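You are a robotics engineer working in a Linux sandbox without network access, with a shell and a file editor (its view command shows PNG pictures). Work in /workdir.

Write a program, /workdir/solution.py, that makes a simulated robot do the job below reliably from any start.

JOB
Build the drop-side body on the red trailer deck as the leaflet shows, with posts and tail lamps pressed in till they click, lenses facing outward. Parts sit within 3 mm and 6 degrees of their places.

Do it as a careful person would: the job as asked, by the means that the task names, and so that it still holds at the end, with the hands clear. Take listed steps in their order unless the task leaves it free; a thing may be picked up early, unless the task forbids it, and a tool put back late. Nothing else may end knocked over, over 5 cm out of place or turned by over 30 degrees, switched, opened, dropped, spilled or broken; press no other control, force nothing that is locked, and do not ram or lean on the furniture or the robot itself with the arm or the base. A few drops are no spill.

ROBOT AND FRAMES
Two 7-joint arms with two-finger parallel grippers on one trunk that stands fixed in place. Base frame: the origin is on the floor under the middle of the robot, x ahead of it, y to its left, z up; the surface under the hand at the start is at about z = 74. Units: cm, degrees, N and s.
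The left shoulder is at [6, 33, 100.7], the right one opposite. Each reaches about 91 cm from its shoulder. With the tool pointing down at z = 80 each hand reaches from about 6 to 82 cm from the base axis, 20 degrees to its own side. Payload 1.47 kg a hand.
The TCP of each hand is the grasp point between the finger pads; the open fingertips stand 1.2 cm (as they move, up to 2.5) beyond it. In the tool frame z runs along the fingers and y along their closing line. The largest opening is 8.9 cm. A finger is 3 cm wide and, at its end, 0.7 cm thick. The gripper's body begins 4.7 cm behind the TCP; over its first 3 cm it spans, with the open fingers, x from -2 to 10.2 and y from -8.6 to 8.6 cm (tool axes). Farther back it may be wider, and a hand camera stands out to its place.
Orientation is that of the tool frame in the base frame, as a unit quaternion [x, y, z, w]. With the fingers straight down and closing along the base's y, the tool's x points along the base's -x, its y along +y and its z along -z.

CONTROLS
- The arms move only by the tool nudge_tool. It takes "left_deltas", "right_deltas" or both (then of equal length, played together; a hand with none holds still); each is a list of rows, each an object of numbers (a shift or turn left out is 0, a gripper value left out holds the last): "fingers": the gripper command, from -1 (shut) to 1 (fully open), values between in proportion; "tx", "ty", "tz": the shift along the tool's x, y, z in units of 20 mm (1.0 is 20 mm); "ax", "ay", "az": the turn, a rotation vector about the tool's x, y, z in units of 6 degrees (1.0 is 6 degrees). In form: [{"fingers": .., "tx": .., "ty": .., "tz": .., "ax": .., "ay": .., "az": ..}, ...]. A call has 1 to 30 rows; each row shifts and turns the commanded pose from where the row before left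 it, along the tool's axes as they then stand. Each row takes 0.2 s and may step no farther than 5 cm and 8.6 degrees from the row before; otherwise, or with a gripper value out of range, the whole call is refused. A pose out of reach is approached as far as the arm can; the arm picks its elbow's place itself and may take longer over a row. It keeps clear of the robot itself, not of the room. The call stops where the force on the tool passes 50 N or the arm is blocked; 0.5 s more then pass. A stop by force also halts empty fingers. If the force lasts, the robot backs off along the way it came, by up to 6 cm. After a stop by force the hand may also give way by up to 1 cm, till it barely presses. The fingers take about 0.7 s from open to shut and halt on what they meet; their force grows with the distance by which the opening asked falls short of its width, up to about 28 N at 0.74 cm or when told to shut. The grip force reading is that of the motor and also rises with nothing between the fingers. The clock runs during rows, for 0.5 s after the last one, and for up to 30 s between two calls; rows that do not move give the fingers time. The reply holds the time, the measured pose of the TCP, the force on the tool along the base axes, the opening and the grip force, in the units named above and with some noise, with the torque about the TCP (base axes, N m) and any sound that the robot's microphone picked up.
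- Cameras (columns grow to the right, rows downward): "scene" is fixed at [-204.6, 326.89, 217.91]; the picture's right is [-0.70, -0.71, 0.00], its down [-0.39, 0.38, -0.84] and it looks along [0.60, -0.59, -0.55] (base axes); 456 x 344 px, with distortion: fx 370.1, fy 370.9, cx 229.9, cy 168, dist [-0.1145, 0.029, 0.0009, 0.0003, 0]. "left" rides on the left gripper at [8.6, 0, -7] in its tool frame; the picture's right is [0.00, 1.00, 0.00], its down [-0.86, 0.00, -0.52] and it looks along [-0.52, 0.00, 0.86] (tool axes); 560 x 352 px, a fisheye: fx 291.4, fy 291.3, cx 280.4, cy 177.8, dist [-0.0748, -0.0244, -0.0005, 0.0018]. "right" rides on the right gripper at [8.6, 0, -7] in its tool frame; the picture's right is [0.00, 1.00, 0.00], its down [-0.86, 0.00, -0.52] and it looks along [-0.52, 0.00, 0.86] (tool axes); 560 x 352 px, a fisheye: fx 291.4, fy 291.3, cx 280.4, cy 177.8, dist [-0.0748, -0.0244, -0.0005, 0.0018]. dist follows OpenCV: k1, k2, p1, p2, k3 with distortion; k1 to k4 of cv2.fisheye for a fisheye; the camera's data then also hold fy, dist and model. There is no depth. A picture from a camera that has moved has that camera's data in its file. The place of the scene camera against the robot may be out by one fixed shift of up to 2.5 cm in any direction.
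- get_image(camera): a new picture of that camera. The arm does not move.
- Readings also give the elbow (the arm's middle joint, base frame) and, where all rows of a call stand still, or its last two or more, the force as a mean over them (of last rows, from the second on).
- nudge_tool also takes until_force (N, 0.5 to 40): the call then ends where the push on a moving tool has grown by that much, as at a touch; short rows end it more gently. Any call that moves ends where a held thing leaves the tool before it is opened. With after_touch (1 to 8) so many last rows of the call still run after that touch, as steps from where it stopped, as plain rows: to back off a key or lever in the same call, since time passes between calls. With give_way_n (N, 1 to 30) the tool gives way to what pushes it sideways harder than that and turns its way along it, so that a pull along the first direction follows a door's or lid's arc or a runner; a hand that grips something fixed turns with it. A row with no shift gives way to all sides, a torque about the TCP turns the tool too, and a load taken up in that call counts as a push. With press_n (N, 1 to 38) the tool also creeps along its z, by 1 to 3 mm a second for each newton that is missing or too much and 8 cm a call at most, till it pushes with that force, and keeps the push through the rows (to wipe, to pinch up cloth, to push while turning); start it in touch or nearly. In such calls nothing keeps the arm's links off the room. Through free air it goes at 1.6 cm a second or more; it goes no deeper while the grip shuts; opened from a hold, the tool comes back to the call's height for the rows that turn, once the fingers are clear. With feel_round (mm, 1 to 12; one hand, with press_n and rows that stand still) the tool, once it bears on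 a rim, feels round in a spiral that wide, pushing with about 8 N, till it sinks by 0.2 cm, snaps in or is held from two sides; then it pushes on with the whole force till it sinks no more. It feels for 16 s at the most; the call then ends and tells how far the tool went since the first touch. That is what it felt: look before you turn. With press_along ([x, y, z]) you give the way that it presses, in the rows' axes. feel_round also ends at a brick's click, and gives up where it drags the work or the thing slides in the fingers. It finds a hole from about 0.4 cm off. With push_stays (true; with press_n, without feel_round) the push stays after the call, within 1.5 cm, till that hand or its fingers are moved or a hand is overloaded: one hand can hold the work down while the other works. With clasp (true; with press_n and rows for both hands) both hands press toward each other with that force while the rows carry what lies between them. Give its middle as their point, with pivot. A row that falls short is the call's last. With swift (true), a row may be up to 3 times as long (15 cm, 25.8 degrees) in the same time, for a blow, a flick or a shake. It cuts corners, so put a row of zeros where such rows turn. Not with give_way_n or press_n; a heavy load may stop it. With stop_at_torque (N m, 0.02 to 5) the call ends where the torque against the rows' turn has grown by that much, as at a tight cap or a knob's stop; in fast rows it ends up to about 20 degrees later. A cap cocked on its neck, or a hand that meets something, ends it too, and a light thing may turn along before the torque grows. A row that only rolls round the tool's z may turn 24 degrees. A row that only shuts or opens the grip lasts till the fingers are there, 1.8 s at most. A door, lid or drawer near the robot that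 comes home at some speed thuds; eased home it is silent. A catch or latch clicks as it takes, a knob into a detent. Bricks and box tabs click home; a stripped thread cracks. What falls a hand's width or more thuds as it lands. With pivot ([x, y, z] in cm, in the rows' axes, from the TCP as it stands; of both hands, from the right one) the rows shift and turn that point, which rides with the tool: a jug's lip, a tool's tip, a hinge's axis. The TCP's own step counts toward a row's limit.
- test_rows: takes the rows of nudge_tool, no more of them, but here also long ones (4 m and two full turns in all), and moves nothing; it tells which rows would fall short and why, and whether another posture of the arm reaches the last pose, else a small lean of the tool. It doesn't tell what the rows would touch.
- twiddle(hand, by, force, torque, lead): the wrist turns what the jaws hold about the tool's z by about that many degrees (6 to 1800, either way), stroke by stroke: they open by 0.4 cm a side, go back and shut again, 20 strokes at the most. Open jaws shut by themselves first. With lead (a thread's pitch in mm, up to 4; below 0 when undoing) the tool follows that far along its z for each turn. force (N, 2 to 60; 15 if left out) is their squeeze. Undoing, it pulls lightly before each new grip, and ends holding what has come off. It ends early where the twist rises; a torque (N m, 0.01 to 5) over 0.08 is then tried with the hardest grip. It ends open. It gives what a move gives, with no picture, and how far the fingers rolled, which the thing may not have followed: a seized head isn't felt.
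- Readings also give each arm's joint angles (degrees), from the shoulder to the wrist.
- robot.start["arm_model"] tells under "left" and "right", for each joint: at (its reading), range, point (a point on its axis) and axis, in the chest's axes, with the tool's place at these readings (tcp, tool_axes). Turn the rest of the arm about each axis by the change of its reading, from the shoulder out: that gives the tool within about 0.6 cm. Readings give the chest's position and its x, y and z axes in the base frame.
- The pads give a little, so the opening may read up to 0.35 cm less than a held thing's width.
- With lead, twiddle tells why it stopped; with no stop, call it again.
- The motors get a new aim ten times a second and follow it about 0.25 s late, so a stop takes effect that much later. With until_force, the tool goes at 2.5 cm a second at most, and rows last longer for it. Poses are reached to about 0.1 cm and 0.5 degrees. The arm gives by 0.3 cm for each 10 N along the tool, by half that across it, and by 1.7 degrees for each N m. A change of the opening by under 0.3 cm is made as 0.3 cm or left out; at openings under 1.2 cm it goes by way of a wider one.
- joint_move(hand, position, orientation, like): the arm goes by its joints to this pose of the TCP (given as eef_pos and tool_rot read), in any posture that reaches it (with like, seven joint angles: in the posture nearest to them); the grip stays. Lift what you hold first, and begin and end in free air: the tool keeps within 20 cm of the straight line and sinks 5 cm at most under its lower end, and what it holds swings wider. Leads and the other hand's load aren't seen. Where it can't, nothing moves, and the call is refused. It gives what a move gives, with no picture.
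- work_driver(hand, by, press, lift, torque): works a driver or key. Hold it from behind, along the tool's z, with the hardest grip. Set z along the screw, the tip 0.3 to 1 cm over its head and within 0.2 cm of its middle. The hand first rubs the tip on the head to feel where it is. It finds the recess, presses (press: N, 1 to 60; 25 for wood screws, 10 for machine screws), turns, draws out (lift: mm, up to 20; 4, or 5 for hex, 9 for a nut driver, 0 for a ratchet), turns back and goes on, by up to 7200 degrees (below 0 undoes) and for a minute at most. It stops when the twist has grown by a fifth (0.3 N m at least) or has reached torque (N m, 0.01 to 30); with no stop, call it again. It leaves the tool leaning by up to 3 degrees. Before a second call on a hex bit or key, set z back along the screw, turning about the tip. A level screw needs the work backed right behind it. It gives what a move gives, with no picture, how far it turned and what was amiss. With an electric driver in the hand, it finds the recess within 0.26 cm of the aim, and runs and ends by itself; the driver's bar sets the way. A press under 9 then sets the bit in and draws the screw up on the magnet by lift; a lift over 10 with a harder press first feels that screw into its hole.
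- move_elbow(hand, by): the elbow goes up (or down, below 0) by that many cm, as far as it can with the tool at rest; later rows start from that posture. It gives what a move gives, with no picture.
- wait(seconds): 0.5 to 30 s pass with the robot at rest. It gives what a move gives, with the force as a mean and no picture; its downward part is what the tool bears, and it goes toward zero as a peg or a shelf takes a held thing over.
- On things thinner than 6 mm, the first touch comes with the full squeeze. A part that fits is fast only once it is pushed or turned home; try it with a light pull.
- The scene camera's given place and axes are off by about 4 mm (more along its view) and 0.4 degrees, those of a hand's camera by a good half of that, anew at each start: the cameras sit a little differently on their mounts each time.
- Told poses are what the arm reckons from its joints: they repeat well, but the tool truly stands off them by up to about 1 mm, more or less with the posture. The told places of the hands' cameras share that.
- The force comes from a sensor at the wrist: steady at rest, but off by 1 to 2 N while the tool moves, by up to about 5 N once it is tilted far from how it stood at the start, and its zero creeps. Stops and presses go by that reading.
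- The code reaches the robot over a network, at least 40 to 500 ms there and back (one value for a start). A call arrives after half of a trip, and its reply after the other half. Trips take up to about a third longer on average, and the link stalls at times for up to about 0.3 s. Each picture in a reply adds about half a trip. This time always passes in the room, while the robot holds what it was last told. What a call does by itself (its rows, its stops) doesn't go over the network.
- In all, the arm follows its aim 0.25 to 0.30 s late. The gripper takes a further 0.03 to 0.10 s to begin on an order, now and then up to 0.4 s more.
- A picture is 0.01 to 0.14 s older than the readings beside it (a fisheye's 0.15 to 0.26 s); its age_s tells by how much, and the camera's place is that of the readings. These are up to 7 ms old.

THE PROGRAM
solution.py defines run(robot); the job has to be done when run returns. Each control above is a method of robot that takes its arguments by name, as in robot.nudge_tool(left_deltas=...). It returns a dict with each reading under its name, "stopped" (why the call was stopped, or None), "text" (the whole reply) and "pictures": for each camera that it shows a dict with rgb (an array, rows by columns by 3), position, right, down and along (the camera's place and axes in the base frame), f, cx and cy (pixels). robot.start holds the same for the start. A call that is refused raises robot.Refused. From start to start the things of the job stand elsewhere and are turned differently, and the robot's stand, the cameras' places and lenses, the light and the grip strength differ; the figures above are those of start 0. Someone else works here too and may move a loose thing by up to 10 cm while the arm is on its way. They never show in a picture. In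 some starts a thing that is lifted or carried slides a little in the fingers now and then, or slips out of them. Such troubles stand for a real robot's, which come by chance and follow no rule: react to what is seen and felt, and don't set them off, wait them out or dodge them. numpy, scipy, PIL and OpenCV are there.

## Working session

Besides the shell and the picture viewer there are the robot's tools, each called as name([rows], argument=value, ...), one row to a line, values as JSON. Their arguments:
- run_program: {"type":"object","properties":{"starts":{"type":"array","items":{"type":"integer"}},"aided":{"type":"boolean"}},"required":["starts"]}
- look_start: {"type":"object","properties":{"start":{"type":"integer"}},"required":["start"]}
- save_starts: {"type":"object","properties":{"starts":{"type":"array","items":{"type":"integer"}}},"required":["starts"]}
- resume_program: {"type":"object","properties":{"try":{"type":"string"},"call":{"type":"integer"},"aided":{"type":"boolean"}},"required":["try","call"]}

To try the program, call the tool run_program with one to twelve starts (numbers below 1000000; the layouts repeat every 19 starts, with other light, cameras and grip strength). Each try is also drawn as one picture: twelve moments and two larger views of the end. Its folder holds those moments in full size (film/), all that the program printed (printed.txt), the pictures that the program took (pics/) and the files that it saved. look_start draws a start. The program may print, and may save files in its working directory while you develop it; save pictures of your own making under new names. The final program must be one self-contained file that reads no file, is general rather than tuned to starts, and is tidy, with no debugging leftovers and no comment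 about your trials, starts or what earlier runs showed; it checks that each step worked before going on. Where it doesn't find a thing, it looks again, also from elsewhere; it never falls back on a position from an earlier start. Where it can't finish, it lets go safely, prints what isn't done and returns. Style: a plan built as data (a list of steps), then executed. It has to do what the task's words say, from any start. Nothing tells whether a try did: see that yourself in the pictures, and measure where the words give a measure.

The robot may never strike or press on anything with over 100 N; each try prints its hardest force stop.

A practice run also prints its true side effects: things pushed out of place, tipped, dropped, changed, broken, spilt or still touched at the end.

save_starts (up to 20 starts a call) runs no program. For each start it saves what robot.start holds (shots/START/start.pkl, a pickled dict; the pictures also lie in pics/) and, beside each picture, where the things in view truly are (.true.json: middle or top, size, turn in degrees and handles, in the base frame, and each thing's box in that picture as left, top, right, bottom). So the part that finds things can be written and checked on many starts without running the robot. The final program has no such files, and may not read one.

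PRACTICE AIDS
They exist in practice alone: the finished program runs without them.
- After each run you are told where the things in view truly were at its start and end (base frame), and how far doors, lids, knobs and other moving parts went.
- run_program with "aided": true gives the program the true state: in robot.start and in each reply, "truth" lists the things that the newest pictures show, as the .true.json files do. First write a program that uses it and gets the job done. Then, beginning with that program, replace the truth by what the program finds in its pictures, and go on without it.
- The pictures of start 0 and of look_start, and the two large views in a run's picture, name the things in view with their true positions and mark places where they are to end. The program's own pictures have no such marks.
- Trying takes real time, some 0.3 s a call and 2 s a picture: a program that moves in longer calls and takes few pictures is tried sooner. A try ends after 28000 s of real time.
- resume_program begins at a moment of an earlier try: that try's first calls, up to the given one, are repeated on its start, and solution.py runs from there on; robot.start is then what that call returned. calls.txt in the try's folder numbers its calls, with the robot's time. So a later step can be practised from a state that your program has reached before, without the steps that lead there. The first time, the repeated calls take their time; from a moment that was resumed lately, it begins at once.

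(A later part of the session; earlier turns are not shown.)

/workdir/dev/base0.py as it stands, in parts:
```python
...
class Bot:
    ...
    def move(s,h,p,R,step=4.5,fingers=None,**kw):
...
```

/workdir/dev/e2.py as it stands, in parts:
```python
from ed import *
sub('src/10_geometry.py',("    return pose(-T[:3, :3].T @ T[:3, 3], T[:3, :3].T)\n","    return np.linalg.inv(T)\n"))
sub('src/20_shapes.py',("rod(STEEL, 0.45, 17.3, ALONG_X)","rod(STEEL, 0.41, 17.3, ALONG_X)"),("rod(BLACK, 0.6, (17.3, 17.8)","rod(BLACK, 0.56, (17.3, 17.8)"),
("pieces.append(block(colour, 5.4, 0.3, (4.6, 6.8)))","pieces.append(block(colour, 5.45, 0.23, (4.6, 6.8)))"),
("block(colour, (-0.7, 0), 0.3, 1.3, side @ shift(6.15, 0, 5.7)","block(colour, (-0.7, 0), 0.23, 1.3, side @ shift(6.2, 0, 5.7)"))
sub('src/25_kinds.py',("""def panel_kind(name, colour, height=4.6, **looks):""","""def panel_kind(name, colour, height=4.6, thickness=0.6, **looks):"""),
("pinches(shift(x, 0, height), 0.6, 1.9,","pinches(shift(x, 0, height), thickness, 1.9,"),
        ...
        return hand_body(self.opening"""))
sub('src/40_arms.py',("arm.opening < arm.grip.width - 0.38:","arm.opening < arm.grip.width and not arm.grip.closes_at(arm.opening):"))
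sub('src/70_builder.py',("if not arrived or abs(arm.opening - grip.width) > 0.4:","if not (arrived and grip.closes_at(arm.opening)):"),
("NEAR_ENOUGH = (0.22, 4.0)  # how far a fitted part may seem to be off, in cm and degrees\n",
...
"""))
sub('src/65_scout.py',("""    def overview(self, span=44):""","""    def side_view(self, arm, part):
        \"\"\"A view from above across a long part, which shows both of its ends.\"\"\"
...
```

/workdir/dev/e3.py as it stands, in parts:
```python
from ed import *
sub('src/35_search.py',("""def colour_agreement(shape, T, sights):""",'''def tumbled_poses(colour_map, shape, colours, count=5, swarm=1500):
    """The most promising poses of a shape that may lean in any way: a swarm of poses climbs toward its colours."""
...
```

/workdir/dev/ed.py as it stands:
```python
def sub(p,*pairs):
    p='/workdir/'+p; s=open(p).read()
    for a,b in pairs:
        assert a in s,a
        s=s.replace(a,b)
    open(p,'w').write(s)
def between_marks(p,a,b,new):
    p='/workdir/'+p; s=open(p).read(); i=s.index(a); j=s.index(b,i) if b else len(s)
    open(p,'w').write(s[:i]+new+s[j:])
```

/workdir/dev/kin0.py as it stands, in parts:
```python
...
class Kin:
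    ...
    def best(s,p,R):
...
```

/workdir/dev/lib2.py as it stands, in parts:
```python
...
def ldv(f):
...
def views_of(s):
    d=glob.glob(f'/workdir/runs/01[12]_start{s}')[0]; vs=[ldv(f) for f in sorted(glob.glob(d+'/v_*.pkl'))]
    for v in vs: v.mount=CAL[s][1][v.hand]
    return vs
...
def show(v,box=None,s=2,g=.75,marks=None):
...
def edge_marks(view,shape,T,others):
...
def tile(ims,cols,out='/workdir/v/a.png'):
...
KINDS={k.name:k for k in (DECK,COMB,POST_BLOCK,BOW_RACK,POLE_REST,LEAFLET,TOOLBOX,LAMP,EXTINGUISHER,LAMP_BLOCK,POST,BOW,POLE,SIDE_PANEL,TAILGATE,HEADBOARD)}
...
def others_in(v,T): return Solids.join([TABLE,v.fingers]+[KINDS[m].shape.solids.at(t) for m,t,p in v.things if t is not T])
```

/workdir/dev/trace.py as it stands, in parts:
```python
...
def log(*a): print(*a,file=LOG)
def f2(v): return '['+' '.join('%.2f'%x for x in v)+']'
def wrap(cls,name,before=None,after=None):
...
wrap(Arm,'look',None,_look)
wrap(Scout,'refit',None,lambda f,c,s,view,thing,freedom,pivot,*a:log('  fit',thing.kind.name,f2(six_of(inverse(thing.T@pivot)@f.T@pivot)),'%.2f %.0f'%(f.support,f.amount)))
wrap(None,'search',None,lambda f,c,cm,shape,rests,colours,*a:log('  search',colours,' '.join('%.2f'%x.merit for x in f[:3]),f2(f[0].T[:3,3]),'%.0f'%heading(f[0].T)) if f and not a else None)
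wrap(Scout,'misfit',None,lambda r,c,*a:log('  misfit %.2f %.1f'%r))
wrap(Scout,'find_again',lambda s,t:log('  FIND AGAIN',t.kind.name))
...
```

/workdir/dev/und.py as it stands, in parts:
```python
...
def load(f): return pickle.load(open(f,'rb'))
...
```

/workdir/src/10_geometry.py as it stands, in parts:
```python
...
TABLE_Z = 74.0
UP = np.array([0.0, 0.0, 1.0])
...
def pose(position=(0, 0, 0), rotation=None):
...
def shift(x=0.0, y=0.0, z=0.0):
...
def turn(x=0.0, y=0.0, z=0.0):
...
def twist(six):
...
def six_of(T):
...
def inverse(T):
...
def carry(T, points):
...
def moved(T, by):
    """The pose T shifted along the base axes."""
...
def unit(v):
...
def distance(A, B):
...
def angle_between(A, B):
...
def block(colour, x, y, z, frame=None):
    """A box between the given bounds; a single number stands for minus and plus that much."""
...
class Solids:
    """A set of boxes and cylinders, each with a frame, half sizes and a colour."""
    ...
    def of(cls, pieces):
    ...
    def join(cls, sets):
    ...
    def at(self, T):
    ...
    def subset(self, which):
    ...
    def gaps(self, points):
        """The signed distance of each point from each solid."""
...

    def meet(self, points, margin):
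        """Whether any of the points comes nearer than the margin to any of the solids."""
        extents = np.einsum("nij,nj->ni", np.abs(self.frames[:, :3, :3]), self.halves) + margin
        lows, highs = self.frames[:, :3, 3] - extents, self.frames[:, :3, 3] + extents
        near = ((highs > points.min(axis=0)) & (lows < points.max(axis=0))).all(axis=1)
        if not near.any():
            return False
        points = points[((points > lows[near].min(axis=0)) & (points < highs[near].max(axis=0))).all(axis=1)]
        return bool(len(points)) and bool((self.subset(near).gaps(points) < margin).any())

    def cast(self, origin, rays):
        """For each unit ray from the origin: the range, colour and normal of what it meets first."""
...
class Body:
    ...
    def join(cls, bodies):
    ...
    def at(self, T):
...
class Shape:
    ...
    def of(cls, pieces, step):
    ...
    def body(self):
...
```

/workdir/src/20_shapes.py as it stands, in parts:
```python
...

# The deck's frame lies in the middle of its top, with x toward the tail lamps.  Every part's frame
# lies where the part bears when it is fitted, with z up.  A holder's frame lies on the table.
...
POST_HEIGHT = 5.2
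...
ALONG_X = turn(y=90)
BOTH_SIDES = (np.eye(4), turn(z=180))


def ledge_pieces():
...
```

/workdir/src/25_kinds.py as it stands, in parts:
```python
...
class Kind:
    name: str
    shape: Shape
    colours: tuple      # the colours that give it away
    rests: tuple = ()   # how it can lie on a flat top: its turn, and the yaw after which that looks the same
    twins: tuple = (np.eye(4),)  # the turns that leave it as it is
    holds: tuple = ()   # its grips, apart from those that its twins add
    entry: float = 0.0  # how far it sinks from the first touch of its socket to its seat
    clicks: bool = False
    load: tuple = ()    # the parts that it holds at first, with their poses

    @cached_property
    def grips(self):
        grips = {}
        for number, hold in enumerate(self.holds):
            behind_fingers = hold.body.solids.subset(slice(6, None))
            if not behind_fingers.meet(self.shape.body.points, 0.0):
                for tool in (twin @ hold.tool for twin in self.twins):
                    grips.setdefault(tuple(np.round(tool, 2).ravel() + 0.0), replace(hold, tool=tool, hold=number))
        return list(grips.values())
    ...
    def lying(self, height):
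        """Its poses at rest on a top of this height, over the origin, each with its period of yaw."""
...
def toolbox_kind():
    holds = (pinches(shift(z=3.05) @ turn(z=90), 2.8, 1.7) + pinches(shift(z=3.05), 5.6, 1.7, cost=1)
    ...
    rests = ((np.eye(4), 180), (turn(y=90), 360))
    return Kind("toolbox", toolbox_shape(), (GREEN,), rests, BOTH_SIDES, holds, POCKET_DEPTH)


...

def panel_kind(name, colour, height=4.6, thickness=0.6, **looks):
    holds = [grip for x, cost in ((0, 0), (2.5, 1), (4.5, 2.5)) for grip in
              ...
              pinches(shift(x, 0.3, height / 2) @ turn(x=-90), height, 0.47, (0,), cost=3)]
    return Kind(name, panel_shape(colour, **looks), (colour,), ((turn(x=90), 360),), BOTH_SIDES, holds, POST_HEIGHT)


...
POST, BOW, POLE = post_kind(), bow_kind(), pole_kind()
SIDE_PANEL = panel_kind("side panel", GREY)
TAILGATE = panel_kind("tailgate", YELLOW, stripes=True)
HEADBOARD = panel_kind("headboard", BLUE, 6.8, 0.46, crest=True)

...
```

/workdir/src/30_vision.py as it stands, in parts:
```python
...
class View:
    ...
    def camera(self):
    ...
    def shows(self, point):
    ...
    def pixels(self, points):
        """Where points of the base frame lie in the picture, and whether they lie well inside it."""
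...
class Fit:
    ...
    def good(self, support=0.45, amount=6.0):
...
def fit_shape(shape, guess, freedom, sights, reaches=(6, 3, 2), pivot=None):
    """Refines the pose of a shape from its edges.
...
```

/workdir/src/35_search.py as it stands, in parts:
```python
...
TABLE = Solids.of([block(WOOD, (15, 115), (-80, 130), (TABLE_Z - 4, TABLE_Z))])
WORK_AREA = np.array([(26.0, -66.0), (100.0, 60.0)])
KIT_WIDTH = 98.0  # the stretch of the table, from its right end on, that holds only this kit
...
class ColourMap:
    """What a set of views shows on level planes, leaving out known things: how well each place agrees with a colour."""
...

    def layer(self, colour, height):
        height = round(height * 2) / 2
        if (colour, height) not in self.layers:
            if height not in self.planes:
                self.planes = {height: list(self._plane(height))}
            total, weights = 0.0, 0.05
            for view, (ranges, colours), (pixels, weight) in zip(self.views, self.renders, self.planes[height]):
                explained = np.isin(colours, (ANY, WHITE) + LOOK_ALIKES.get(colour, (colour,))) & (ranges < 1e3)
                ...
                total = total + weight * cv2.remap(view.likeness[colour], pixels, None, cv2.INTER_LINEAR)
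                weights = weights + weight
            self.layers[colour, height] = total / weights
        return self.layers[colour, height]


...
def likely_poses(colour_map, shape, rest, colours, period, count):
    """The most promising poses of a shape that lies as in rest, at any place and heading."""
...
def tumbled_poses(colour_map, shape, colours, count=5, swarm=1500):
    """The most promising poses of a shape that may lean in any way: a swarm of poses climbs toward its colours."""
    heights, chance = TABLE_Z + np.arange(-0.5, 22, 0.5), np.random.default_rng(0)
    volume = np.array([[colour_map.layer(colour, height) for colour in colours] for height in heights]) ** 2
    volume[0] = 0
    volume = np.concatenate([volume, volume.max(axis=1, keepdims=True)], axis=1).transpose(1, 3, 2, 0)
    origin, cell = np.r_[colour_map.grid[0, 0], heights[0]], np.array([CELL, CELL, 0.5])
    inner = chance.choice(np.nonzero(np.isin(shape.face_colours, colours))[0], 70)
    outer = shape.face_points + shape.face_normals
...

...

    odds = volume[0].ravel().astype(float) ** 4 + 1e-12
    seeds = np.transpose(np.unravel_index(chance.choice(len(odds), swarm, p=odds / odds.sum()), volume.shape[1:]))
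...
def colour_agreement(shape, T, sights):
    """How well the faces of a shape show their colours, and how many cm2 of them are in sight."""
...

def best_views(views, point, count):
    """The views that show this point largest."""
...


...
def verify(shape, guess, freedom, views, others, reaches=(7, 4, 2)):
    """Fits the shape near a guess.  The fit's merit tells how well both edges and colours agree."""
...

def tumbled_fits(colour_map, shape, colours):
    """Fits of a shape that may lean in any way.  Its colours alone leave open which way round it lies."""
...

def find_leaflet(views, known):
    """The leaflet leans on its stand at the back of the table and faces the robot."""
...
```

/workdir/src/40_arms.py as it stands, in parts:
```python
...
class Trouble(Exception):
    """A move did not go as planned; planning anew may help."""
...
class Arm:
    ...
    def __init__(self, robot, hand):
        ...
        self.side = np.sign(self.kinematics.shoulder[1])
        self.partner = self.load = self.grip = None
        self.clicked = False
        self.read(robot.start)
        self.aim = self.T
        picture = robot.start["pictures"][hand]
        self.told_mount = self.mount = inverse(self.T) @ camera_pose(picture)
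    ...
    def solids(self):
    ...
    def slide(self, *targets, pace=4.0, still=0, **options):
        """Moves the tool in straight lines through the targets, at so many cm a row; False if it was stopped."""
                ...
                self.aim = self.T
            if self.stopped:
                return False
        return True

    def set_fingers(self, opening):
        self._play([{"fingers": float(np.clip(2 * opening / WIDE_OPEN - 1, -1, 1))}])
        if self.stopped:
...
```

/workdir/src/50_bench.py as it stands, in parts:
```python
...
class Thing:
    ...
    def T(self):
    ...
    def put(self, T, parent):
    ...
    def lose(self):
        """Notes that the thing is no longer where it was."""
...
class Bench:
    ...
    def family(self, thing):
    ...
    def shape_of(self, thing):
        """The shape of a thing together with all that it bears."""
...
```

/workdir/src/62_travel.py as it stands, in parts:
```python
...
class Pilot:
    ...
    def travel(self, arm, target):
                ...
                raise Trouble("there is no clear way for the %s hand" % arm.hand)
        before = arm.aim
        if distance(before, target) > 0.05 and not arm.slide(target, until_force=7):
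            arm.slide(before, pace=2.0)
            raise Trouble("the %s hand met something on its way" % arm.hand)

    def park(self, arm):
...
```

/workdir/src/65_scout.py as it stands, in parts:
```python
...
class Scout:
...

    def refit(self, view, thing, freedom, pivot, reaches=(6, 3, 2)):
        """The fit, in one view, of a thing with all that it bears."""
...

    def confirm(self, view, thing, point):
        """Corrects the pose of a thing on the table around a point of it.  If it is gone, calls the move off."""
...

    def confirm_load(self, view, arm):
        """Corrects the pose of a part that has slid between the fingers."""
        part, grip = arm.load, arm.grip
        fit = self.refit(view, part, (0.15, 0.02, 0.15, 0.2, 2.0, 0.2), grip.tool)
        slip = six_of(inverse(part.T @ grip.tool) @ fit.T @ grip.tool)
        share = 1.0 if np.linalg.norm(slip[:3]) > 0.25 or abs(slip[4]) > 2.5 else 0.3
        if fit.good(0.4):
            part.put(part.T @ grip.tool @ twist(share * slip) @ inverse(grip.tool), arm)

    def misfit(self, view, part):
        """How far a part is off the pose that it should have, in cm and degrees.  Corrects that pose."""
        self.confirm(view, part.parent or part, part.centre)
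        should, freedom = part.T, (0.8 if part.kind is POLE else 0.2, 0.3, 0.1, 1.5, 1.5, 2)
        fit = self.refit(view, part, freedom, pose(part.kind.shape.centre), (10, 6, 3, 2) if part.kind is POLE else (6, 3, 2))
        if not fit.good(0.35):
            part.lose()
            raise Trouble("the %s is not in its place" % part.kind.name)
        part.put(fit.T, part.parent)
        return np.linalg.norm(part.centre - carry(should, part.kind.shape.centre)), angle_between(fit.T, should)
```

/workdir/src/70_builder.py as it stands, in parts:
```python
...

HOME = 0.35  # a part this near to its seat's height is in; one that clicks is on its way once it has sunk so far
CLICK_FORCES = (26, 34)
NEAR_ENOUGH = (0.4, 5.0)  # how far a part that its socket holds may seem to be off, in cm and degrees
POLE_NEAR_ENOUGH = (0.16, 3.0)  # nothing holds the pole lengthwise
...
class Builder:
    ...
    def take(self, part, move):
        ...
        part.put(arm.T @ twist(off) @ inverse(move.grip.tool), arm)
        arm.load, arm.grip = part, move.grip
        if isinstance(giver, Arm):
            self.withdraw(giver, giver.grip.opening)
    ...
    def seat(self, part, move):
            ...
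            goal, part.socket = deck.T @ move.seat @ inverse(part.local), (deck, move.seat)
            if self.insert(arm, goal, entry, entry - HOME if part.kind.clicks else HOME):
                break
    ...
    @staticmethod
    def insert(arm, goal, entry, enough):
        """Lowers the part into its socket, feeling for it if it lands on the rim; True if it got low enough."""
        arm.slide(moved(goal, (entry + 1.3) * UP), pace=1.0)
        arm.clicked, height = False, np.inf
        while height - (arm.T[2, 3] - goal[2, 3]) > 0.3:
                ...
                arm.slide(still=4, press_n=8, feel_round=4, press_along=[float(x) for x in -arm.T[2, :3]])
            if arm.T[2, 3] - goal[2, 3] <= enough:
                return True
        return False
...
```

```bash
cd /workdir/dev && cat > e10.py <<'EOF'
from ed import *
sub('src/40_arms.py',('''            if self.stopped:
                return False
        return True
''','''            if self.stopped:
                return False
        if distance(self.aim, self.T) > 0.25 or angle_between(self.aim, self.T) > 1.0:
            self.aim = self.T
        return True
'''))
sub('src/62_travel.py',('''        before = arm.aim
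        if distance(before, target) > 0.05 and not arm.slide(target, until_force=7):
            arm.slide(before, pace=2.0)
            raise Trouble("the %s hand met something on its way" % arm.hand)
''','''        for _ in range(2):
            before = arm.aim
            there = distance(before, target) < 0.05 and angle_between(before, target) < 0.3
            if not there and not arm.slide(target, until_force=7):
                arm.slide(before, pace=2.0)
                raise Trouble("the %s hand met something on its way" % arm.hand)
'''))
between_marks('src/65_scout.py','    def refit(self','    def confirm(self','''    def sight(self, view, thing):
        """A view with all that it shows besides this thing and what that bears."""
        partner = next(arm for arm in self.bench.arms if arm.hand != view.hand)
        return view, Solids.join([self.bench.solids(without=self.bench.family(thing)), view.fingers, partner.solids])

    def refit(self, view, thing, freedom, pivot, reaches=(6, 3, 2), offset=np.eye(4)):
        """The fit, in one view, of a thing with all that it bears."""
        guess = thing.T @ pivot @ offset @ inverse(pivot)
        return fit_shape(self.bench.shape_of(thing), guess, freedom, [self.sight(view, thing)], reaches, pivot)

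    def is_there(self, view, part, fit, support):
        """Whether the view shows both the edges and the colours of a part where a fit has it."""
        return fit.good(support) and colour_agreement(part.kind.shape, fit.T, [self.sight(view, part)])[0] > 0.5

''')
between_marks('src/65_scout.py','    def confirm_load(self',None,'''    def confirm_load(self, view, arm):
        """Corrects the pose of a part that has slid between the fingers, as it does by its weight."""
        part, grip = arm.load, arm.grip
        slopes = {10 * round(np.degrees(np.arctan2(-T[2, 0], -T[2, 2])) / 10) for T in (arm.T, arm.took_at)}
        fits = [self.refit(view, part, (0.06, 0.02, 0.25, 0.2, 1.5, 0.2), grip.tool @ turn(y=slope), offset=shift(z=drop))
                for slope in slopes for drop in (0, 0.35, 0.7, 1.1)]
        slips = [(fit, six_of(inverse(part.T @ grip.tool) @ fit.T @ grip.tool)) for fit in fits if fit.good(0.4)]
        if slips:
            _, slip = max(slips, key=lambda option: option[0].support - 0.3 * np.linalg.norm(option[1][:3]))
            share = 1.0 if np.linalg.norm(slip[:3]) > 0.25 or abs(slip[4]) > 2.5 else 0.3
            part.put(part.T @ grip.tool @ twist(share * slip) @ inverse(grip.tool), arm)

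    def misfit(self, view, part):
        """How far a part is off the pose that it should have, in cm and degrees.  Corrects that pose."""
        self.confirm(view, part.parent or part, part.centre)
        should, pivot = part.T, pose(part.kind.shape.centre)
        if part.kind is POLE:
            fit = self.refit(view, part, (0.8, 0.3, 0.1, 1.5, 1.5, 2), pivot, (10, 6, 3, 2))
        else:
            fit = self.refit(view, part, (0.1, 0.25, 0.2, 1.5, 1.5, 2), pivot)
        if not self.is_there(view, part, fit, 0.35):
            part.lose()
            raise Trouble("the %s is not in its place" % part.kind.name)
        part.put(fit.T, part.parent)
        off = (inverse(should @ pivot) @ fit.T @ pivot)[:3, 3]
        return np.linalg.norm(off * (1, 0.3, 0.3) if part.kind is POLE else off), angle_between(fit.T, should)
''')
sub('src/40_arms.py',('self.partner = self.load = self.grip = None','self.partner = self.load = self.grip = None'),
 ('''        self.aim = self.T
        picture =''','''        self.aim = self.took_at = self.T
        picture ='''))
sub('src/70_builder.py',('arm.load, arm.grip = part, move.grip\n','arm.load, arm.grip, arm.took_at = part, move.grip, arm.T\n'),
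 ('NEAR_ENOUGH = (0.4, 5.0)','NEAR_ENOUGH = (0.45, 5.0)'),
 ('''HOME = 0.35  # a part this near to its seat's height is in; one that clicks is on its way once it has sunk so far\n''',''),
 ('if self.insert(arm, goal, entry, entry - HOME if part.kind.clicks else HOME):','if self.insert(arm, goal, part.kind):'),
 ('''    def insert(arm, goal, entry, enough):
        """Lowers the part into its socket, feeling for it if it lands on the rim; True if it got low enough."""
        arm.slide(moved(goal, (entry + 1.3) * UP), pace=1.0)
''','''    def insert(arm, goal, kind):
        """Lowers the part into its socket, feeling for it if it lands on the rim; True if it got low enough."""
        enough = min(2.0, 0.6 * kind.entry + 0.1 * kind.clicks)
        arm.slide(moved(goal, (kind.entry + 1.3) * UP), pace=1.0)
'''),
 ('''            if arm.T[2, 3] - goal[2, 3] <= enough:
''','''            if np.linalg.norm((arm.T - goal)[:2, 3]) > 0.55:
                break
            if arm.T[2, 3] - goal[2, 3] <= enough:
'''))
sub('dev/trace.py',('lambda f,c,s,view,thing,freedom,pivot,*a:log','lambda f,c,s,view,thing,freedom,pivot,*a,**k:None if k else log'),
 ("wrap(Scout,'misfit'","wrap(Scout,'confirm_load',lambda s,v,a:a.load.T@a.grip.tool,lambda r,c,s,v,a:log('  fit load',f2(six_of(inverse(c)@a.load.T@a.grip.tool)),'0.00 0'))\nwrap(Scout,'misfit'"))
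EOF
python e10.py && cd .. && ./build.sh dev/trace.py; cat dev/y22.py; ls runs
```

```text
2219 solution.py
from lib2 import *
rows={}
for run in sorted(glob.glob('/workdir/runs/019*')):
  for c in seats_of(run):
    if 'check' not in c: continue
    v=ldv(f"{run}/v_{c['check']:03d}.pkl"); n=c['kind']; S=KINDS[n].shape
    T=min([T for m,T,p in v.things if m==n and p=='Thing'],key=lambda T:np.linalg.norm(carry(T,S.centre)-carry(v.tool,(2,0,8)))); o=others_in(v,T)
    D=v.things[0][1]; df=fit_shape(DECK.shape,D,RESTING,[(v,others_in(v,D))],(6,3,2),inverse(D)@pose(carry(T,S.centre))); T0=T; T=df.T@inverse(D)@T
    ft=fit_shape(S,T,(.1,.25,.4,1.5,1.5,2),[(v,o)],(6,3,2),pose(S.centre)); d=carry(inverse(T)@ft.T,S.centre)-S.centre
    ca=colour_agreement(S,ft.T,[(v,o)])
    # the same with a wrong guess, 1.2 cm aside
    W=fit_shape(S,T@shift(y=1.2),(.1,.25,.4,1.5,1.5,2),[(v,o)],(6,3,2),pose(S.centre)); cw=colour_agreement(S,W.T,[(v,o)])
    rows.setdefault(n,[]).append('%s:%d s%.2f c%.2f y%.2f z%.2f|%.2f,%.2f'%(run[-1],c['check'],ft.support,ca[0],d[1],d[2],W.support,cw[0]))
for n,r in rows.items():
    print(n); 
    for i in range(0,len(r),4): print('  '+'   '.join(r[i:i+4]).replace('0.','.'))
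002_start3
003_start3
004_start3
005_start3
006_start3
007_start3
008_start3
009_start3
010_start3
011_start0
011_start1
011_start2
011_start3
011_start4
011_start5
011_start6
011_start7
011_start8
011_start9
012_start10
012_start11
012_start12
012_start13
012_start14
012_start15
012_start16
012_start17
012_start18
013_start3
014_start3
015_start3
016_start3
017_start3
018_start3
019_start0
019_start4
019_start6
019_start8
```

```bash
cd /workdir/dev && cat > y26.py <<'EOF'
from lib2 import *
ims=[]
for r,ids in [('019_start8',(59,60,61)),('019_start6',(23,24,25))]:
    for i in ids:
        v=ldv(f'/workdir/runs/{r}/v_{i:03d}.pkl')
        P=np.array([(x,y,74.) for x in (20,25,30) for y in np.arange(-70,70,1.)])
        ims.append(show(v,None,1,marks=[(P,(255,0,255))]))
tile(ims,3)
EOF
OMP_NUM_THREADS=1 python y26.py; python - <<'EOF'
import json
d=json.load(open('/workdir/shots/6/pics/000_scene.true.json'))
for t in d['things'][:40]: print({k:v for k,v in t.items() if k!='box'})
EOF
```

```text
{'name': 'trailer deck', 'centre': [64.7, -1.1, 76.3], 'size': [43.4, 18.2, 4.6], 'yaw': -96.0, 'tilt': 0, 'foot_top_z': [74.0, 78.6]}
{'name': 'side panel', 'centre': [66.2, 33.0, 77.1], 'size': [15.1, 0.6, 4.6], 'yaw': -95.0, 'tilt': 0, 'foot_top_z': [74.8, 79.4]}
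{'name': 'side panel', 'centre': [69.5, 32.7, 77.1], 'size': [15.1, 0.6, 4.6], 'yaw': -95.0, 'tilt': 0, 'foot_top_z': [74.8, 79.4]}
{'name': 'side panel', 'centre': [72.8, 32.4, 77.1], 'size': [15.1, 0.6, 4.6], 'yaw': -95.0, 'tilt': 0, 'foot_top_z': [74.8, 79.4]}
{'name': 'side panel', 'centre': [76.1, 32.1, 77.1], 'size': [15.1, 0.6, 4.6], 'yaw': -95.0, 'tilt': 0, 'foot_top_z': [74.8, 79.4]}
{'name': 'striped tailgate', 'centre': [79.3, 31.8, 77.1], 'size': [15.1, 0.6, 4.6], 'yaw': -95.0, 'tilt': 0, 'foot_top_z': [74.8, 79.4]}
{'name': 'headboard', 'centre': [82.6, 31.5, 78.2], 'size': [15.1, 0.6, 6.8], 'yaw': -95.0, 'tilt': 0, 'foot_top_z': [74.8, 81.6]}
{'name': 'roof bow', 'centre': [51.6, -37.8, 79.0], 'size': [17.4, 1.4, 8.0], 'yaw': -89.0, 'tilt': 0, 'foot_top_z': [75.0, 83.0]}
{'name': 'roof bow', 'centre': [55.6, -37.7, 79.0], 'size': [17.4, 1.4, 8.0], 'yaw': -89.0, 'tilt': 0, 'foot_top_z': [75.0, 83.0]}
{'name': 'roof bow', 'centre': [59.6, -37.6, 79.0], 'size': [17.4, 1.4, 8.0], 'yaw': -89.0, 'tilt': 0, 'foot_top_z': [75.0, 83.0]}
{'name': 'ridge pole', 'centre': [79.1, 2.5, 77.4], 'size': [35.6, 1.2, 1.2], 'yaw': -90.0, 'tilt': 11, 'foot_top_z': [76.7, 78.1]}
{'name': 'model toolbox', 'centre': [48.5, 30.0, 75.5], 'size': [2.9, 5.7, 3.1], 'yaw': -148.0, 'tilt': 0, 'foot_top_z': [74.0, 77.1]}
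{'name': 'model fire extinguisher', 'centre': [59.0, 41.5, 76.1], 'size': [1.4, 1.4, 4.3], 'yaw': 138.0, 'tilt': 0, 'foot_top_z': [74.0, 78.3]}
{'name': 'body post', 'centre': [72.5, -35.8, 78.5], 'size': [1.6, 1.6, 7.6], 'yaw': -80.0, 'tilt': 0, 'foot_top_z': [74.7, 82.3]}
{'name': 'body post', 'centre': [77.3, -35.0, 78.5], 'size': [1.6, 1.6, 7.6], 'yaw': -80.0, 'tilt': 0, 'foot_top_z': [74.7, 82.3]}
{'name': 'body post', 'centre': [73.4, -40.5, 78.5], 'size': [1.6, 1.6, 7.6], 'yaw': -80.0, 'tilt': 0, 'foot_top_z': [74.7, 82.3]}
```

View /workdir/v/a.png

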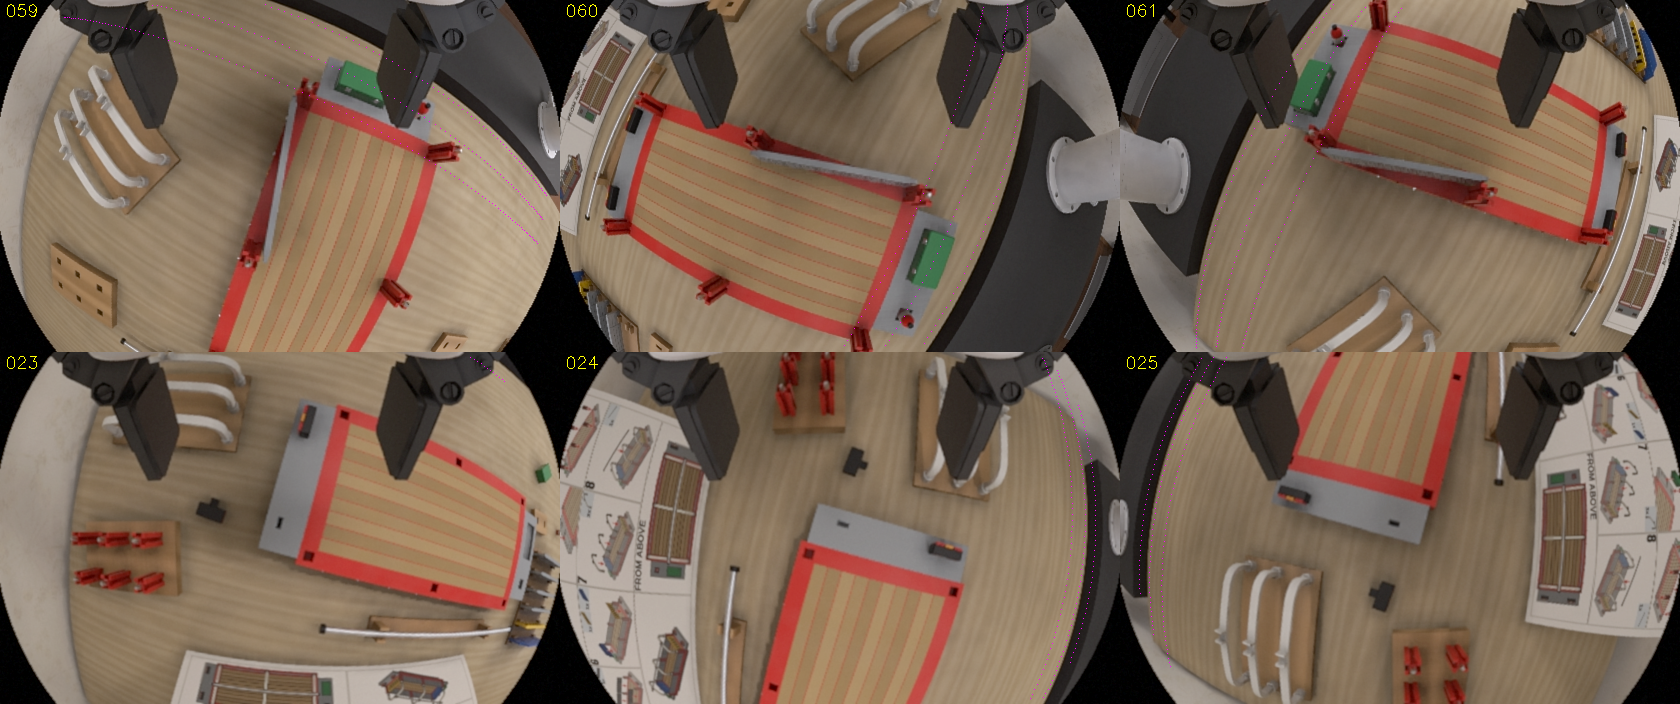

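```bash
cd /workdir/dev && cat > e11.py <<'EOF'
from ed import *
sub('src/35_search.py',
('''    def layer(self, colour, height):
        height = round(height * 2) / 2
        if (colour, height) not in self.layers:
''','''    def layer(self, colour, height, witnesses=1):
        """The map of one colour on one plane, faded where fewer views than witnesses show the place."""
        height = round(height * 2) / 2
        if (colour, height) not in self.layers:
'''),
('''            total, weights = 0.0, 0.05
''','''            total, weights, count = 0.0, 0.05, 0
'''),
('''                weights = weights + weight
            self.layers[colour, height] = total / weights
        return self.layers[colour, height]
''','''                weights, count = weights + weight, count + (weight > 0).astype(np.uint8)
            self.layers[colour, height] = total / weights, count
        agreement, count = self.layers[colour, height]
        return agreement * np.minimum(count / np.float32(witnesses), 1)
'''),
('[[colour_map.layer(colour, height) for colour in colours]','[[colour_map.layer(colour, height, 2) for colour in colours]'),
('odds = volume[0].ravel()','odds = volume[-1].ravel()'))
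between_marks('src/35_search.py','def tumbled_fits(','def find_leaflet','''def tumbled_fits(colour_map, shape, colours, hints):
    """Fits of a shape that may lean in any way.  Its colours alone leave open which way round it lies."""
    def fit(T, reaches):
        return verify(shape, T, (0.4, 0.4, 0.4, 8, 8, 8), colour_map.views, colour_map.known, reaches)

    flips = [pose(shape.centre) @ flip @ pose(-shape.centre) for flip in (np.eye(4), turn(x=180), turn(y=180), turn(z=180))]
    rolls = [turn(z=roll) for roll in (30, 60)] if np.ptp(shape.face_points[:, :2], axis=0).max() < 2 else []
    rough = [fit(T @ flip, (5, 3)) for T in tumbled_poses(colour_map, shape, colours) for flip in flips]
    rough += [fit(T, (5, 3)) for T in hints + [max(rough, key=lambda fit: fit.merit).T @ roll for roll in rolls]]
    fits = [fit(best.T, (4, 3, 2)) for best in sorted(rough, key=lambda fit: -fit.merit)[:4]]
    return [fit for fit in fits if colour_map.known.meet(carry(fit.T, shape.body.points), 0.5)]


def search(colour_map, shape, rests, colours, tries=8, tumbled=False):
    """Fits of a shape, best first.  rests lists how it may lie, with the yaw after which that looks the same."""
    fits = []
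    for rest, period in rests:
        seeds = likely_poses(colour_map, shape, rest, colours, period, tries)
        fits += [verify(shape, T, (0.6, 0.6, 0.06, 0.3, 0.3, 8), colour_map.views, colour_map.known)
                 for score, T in seeds if score > 0.4 * seeds[0][0]]
    if tumbled:
        hints = [fit.T for fit in sorted(fits, key=lambda fit: -fit.merit)[:2]]
        fits += [replace(fit, merit=0.85 * fit.merit) for fit in tumbled_fits(colour_map, shape, colours, hints)]
    possible = (fit for fit in fits if not colour_map.known.meet(carry(fit.T, shape.face_points), -0.45))
    return sorted(possible, key=lambda fit: -fit.merit)


''')
sub('src/35_search.py',('WORK_AREA = ','FOREGROUND = block(ANY, (-60, 27), (-80, 130), (TABLE_Z - 4, TABLE_Z + 0.02))\nWORK_AREA = '))
EOF
python e11.py; cat > y25.py <<'EOF'
from lib2 import *
ims=[]
for r,name,ids,c in [('019_start8','side panel',(59,60,61),(40,-16)),('019_start8','side panel',(76,77,78),(40,-16)),('019_start8','side panel',(115,116,117),(40,-16)),('019_start8','post',(40,41,42),(58,-23)),('019_start6','tail lamp',(23,24,25),(68,-21)),('019_start6','fire extinguisher',(33,34,35),(59,41))]:
    vs=[ldv(f'/workdir/runs/{r}/v_{i:03d}.pkl') for i in ids]; K=KINDS[name]; cl=load(sorted(glob.glob(f'/workdir/runs/{r}/s_*.pkl'))[0])['clutter']
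    known=Solids.join([TABLE,Solids.of(cl+[FOREGROUND])]+[KINDS[m].shape.solids.at(t) for m,t,p in vs[0].things])
    t=time.time(); cm=ColourMap(vs,known,np.array(c)+[(-18,-18),(18,18)]); P=tumbled_poses(cm,K.shape,K.colours); t1=time.time(); F=sorted(tumbled_fits(cm,K.shape,K.colours,[]),key=lambda f:-f.merit); t2=time.time()
    G=search(cm,K.shape,K.lying(74)+K.lying(78.6),K.colours)
    print(name,ids,'%.1f %.1f'%(t1-t,t2-t1),len(P),[carry(T,K.shape.centre).round(1).tolist() for T in P[:2]],['%.2f'%f.merit for f in F],'flat',['%.2f'%f.merit for f in G[:2]])
    if not F: continue
    print('    ',carry(F[0].T,K.shape.centre),F[0].T[2,:3])
    v=vs[0]; ims.append(show(v,(carry(F[0].T,K.shape.centre),190,160),2.5,marks=edge_marks(v,K.shape,F[0].T,Solids.join([known,v.fingers]))))
tile(ims,3)
EOF
OMP_NUM_THREADS=1 python y25.py
```

```text
side panel (59, 60, 61) 1.3 2.4 5 [[41.5, -16.1, 82.0], [41.1, -15.7, 82.3]] ['0.54', '0.54', '0.54', '0.54'] flat ['0.03', '0.01']
     [ 41.22 -15.87  81.04] [-0.01  0.04 -1.  ]
side panel (76, 77, 78) 1.4 2.1 5 [[42.1, -14.2, 76.3], [38.4, -14.6, 76.6]] ['0.56', '0.56', '0.55', '0.55'] flat ['0.70', '0.69']
     [ 41.24 -11.89  76.79] [-0.01  0.03  1.  ]
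side panel (115, 116, 117) 1.3 2.1 5 [[38.0, -22.5, 81.0], [37.8, -23.3, 78.9]] ['0.37', '0.37', '0.37', '0.37'] flat ['0.78', '0.77']
     [ 40.13 -25.2   76.51] [-0.16 -0.39  0.91]
post (40, 41, 42) 1.2 1.7 5 [[66.8, -21.6, 74.7], [66.5, -21.7, 75.3]] ['0.86', '0.85', '0.78', '0.54'] flat ['0.88', '0.57']
     [ 66.67 -21.62  74.24] [0.03 1.   0.04]
tail lamp (23, 24, 25) 1.3 1.1 3 [[67.9, -29.6, 75.9], [68.3, -29.9, 75.6]] ['0.64', '0.51', '0.45', '0.42'] flat ['0.90', '0.48']
     [ 68.2  -30.    75.36] [-0.16 -0.55 -0.82]
fire extinguisher (33, 34, 35) 1.1 1.2 5 [[59.1, 44.1, 74.7], [59.1, 44.0, 75.3]] ['0.71', '0.69', '0.68', '0.66'] flat ['0.63', '0.43']
     [59.12 44.12 74.18] [-0.27  0.96 -0.05]
```

View /workdir/v/a.png

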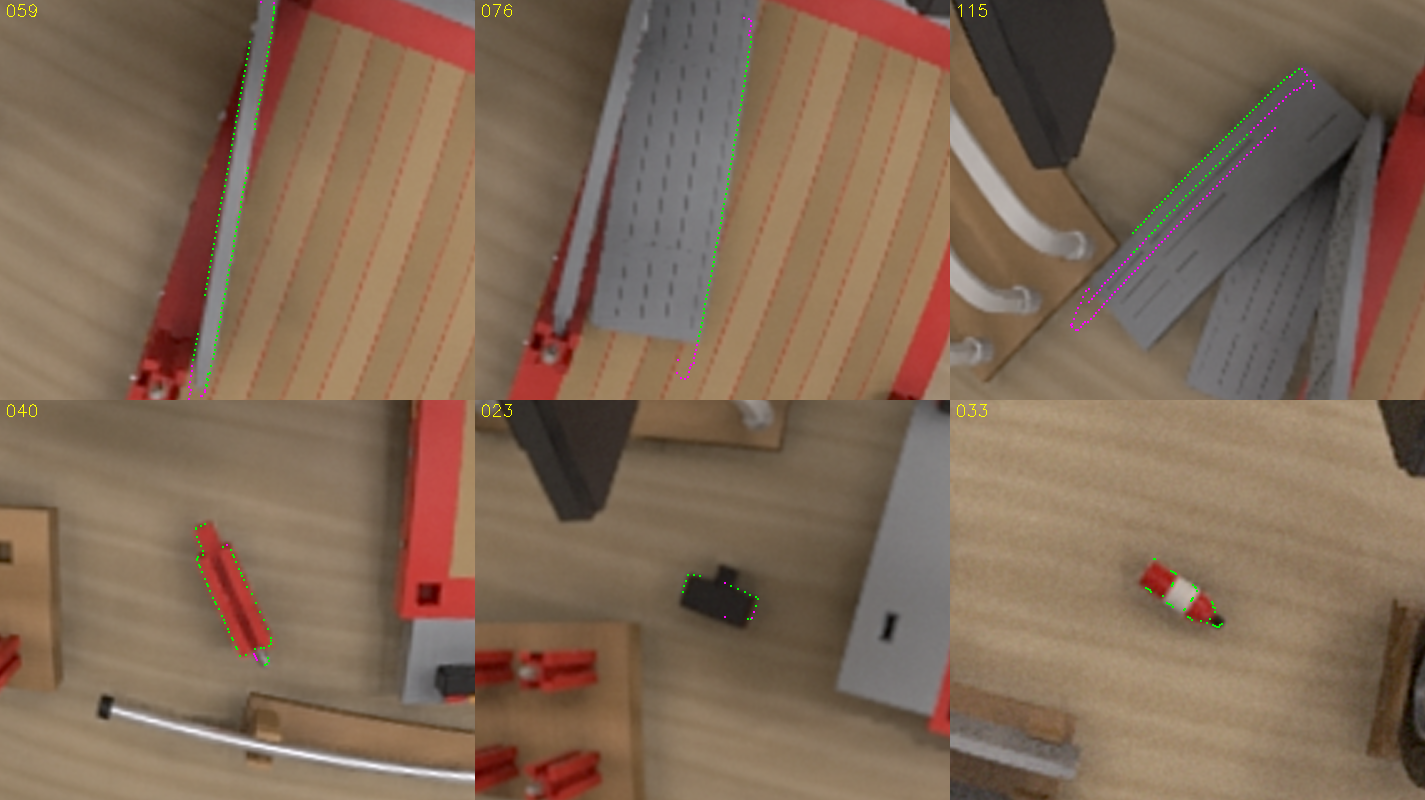

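```bash
cd /workdir/dev && cat > e12.py <<'EOF'
from ed import *
sub('src/10_geometry.py',
('''    def meet(self, points, margin):
        """Whether any of the points comes nearer than the margin to any of the solids."""
        extents = np.einsum("nij,nj->ni", np.abs(self.frames[:, :3, :3]), self.halves) + margin
        lows, highs = self.frames[:, :3, 3] - extents, self.frames[:, :3, 3] + extents
''','''    def bounds(self, margin=0.0):
        extents = np.einsum("nij,nj->ni", np.abs(self.frames[:, :3, :3]), self.halves) + margin
        return self.frames[:, :3, 3] - extents, self.frames[:, :3, 3] + extents

    def fill(self, origin, cell, counts):
        """Which points of a grid lie well inside the solids."""
        filled = np.zeros(counts, bool)
        firsts, ends = (np.clip(np.ceil((bound - origin) / cell), 0, counts).astype(int) for bound in self.bounds())
        for i in np.nonzero((ends > firsts).all(axis=1))[0]:
            cells = np.mgrid[tuple(map(slice, firsts[i], ends[i]))].reshape(3, -1)
            filled[tuple(cells)] |= self.subset([i]).gaps(origin + cells.T * cell)[0] < -0.2
        return filled

    def meet(self, points, margin):
        """Whether any of the points comes nearer than the margin to any of the solids."""
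        lows, highs = self.bounds(margin)
'''))
sub('src/35_search.py',
('''    volume[0] = 0
''',''),
('''    inner = chance.choice(''','''    taken = colour_map.known.fill(origin, cell, volume.shape[1:])
    volume[:-1, taken], volume[-1, taken] = -1, 0
    inner = chance.choice('''),
('''def best_views(''','''def uprightness(kind, T, sights):
    """Above 0 if a panel's dark markings lie as they should at this pose, below 0 if it is upside down."""
    lines = np.array([(x, 0.3, z + aside) for x in np.linspace(-6, 6, 61) for z in kind.marks for aside in (-0.3, 0, 0.3)])
    contrasts = []
    for view, others in sights:
        eye = view.camera[:3, 3]
        front = T @ BOTH_SIDES[int(carry(inverse(T), eye)[1] < 0)]
        points = np.array([carry(front, lines), carry(front @ UPSIDE_DOWN, lines)])
        (pixels, inside), rays = view.pixels(points), points - eye
        free = others.cast(eye, unit(rays).reshape(-1, 3))[0].reshape(2, -1) > np.linalg.norm(rays, axis=2) - 0.1
        clear = (inside & free & (unit(rays) @ front[:3, 1] < -0.45)).reshape(2, -1, 3).all(axis=(0, 2))
        shades = np.log(cv2.remap(view.image.sum(axis=2), pixels.astype(np.float32), None, cv2.INTER_LINEAR) + 20)
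        contrasts += list(((shades[0] - shades[1]).reshape(-1, 3) @ (0.5, -1, 0.5))[clear])
    return np.sum(contrasts) / (len(contrasts) + 30)


def best_views('''))
sub('src/20_shapes.py',('BOTH_SIDES = (np.eye(4), turn(z=180))\n','BOTH_SIDES = (np.eye(4), turn(z=180))\nUPSIDE_DOWN = shift(z=4.6) @ turn(y=180)  # of a panel\n'))
sub('src/25_kinds.py',
('''    load: tuple = ()    # the parts that it holds at first, with their poses
''','''    load: tuple = ()    # the parts that it holds at first, with their poses
    marks: tuple = ()   # the heights of dark lines on its faces that tell its top from its foot
'''),
('def panel_kind(name, colour, height=4.6, thickness=0.6, **looks):','def panel_kind(name, colour, marks, height=4.6, thickness=0.6, **looks):'),
('BOTH_SIDES, holds, POST_HEIGHT)','BOTH_SIDES, holds,\n                POST_HEIGHT, marks=marks)'),
('panel_kind("side panel", GREY)','panel_kind("side panel", GREY, (1.02, 2.04, 3.06))'),
('panel_kind("tailgate", YELLOW, stripes=True)','panel_kind("tailgate", YELLOW, (0.75,), stripes=True)'),
('panel_kind("headboard", BLUE, 6.8,','panel_kind("headboard", BLUE, (), 6.8,'))
EOF
python e12.py; OMP_NUM_THREADS=1 python y25.py; cat > y27.py <<'EOF'
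from lib2 import *
for run in sorted(glob.glob('/workdir/runs/019*')):
  out=[]
  for f in sorted(glob.glob(run+'/v_*.pkl'))[40:]:
    v=ldv(f)
    for n,T,p in getattr(v,'things',[]):
        K=KINDS[n]
        if K.marks and v.shows(carry(T,K.shape.centre)) and np.linalg.norm(v.camera[:3,3]-T[:3,3])<36 and p!='Arm':
            o=others_in(v,T); ft=fit_shape(K.shape,T,(.2,.2,.1,1,1,1),[(v,o)],(4,2),pose(K.shape.centre))
            if not ft.good(.5): continue
            u=uprightness(K,ft.T,[(v,o)])
            if u!=0: out.append('%s%s%s:%.0f/%.3f'%(v.name,n[0],p[0],np.linalg.norm(v.camera[:3,3]-T[:3,3]),u))
  print(run[-6:],' '.join(out[:45]).replace('0.','.'))
EOF
OMP_NUM_THREADS=1 python y27.py
```

```text
side panel (59, 60, 61) 1.2 2.3 5 [[40.1, -16.5, 82.1], [41.1, -15.7, 82.3]] ['0.60', '0.60', '0.59', '0.59'] flat ['0.03', '0.01']
     [ 40.22 -16.19  81.22] [-0.01  0.   -1.  ]
side panel (76, 77, 78) 1.3 2.3 5 [[40.9, -14.4, 79.1], [41.2, -12.9, 81.2]] ['0.72', '0.72', '0.72', '0.72'] flat ['0.70', '0.69']
     [ 40.16 -14.17  78.68] [0.02 1.   0.01]
side panel (115, 116, 117) 1.3 2.1 5 [[38.0, -22.5, 81.0], [38.7, -22.6, 80.8]] [] flat ['0.78', '0.77']
post (40, 41, 42) 1.2 1.8 5 [[66.7, -21.5, 74.9], [65.8, -22.1, 76.0]] ['0.88', '0.81', '0.76', '0.58'] flat ['0.88', '0.57']
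     [ 66.68 -21.62  74.27] [-0.03 -1.    0.  ]
tail lamp (23, 24, 25) 1.4 1.3 4 [[68.0, -29.4, 75.3], [68.3, -29.9, 75.8]] ['0.63', '0.50', '0.43', '0.41'] flat ['0.90', '0.48']
     [ 68.56 -29.45  75.28] [-0.11 -0.73  0.67]
fire extinguisher (33, 34, 35) 1.2 1.3 5 [[59.0, 44.2, 74.6], [58.8, 43.5, 75.1]] ['0.70', '0.69', '0.68', '0.67'] flat ['0.63', '0.43']
     [59.11 44.09 74.28] [ 0.36  0.93 -0.08]
start0 043sT:35/.071 044sT:24/.083 047tT:24/.055 051sT:27/.150 052sT:26/.133 054sT:29/.118 055sT:28/.110 058sT:27/.087 063sT:29/.084 063sT:29/.086 064tT:33/-.068 066sT:29/.078 069sT:30/.071 072sT:29/.122
start4 041sT:25/.081 044tT:25/.060 048sT:28/.118 048sT:29/.044 049sT:27/.102 051sT:28/.098 052sT:30/.049 052sT:27/.081 055sT:28/.079 062sT:29/.072 062sT:30/.041 062tT:30/.129 063tT:33/-.037 065sT:29/.031
start6 041sT:26/.113 056sT:25/.098 059tT:25/.084 063sT:28/.111 063sT:32/.092 064sT:27/.099 064sT:31/.077 065sT:27/.090 069sT:26/.130 070sT:27/.104 071tT:24/.250 077sT:29/.075 081sT:30/.077 084sT:30/.088 084sT:30/.045 084tT:30/.077 085tT:33/-.037 098sT:32/.020
start8 055sT:25/.076 068tT:25/.086 079sN:20/-.086 080sN:17/-.113 090sN:18/.111 096sT:27/.096 097sT:26/.073 098sT:26/.082 099sT:26/.072 100sT:25/.088 101sT:26/.080 102sT:26/.080 103sT:26/.069 104sT:26/.085 105sT:29/.074 106sT:33/.082 108sT:35/.105 110sT:27/.086 110sN:25/.075 111sT:26/.078 111sN:24/.089 112sT:26/.074 112sN:24/.075 113sT:26/.070 113sN:25/.088 114sT:27/.071 115sT:34/.082 117sT:35/.109 117sN:34/.076
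```

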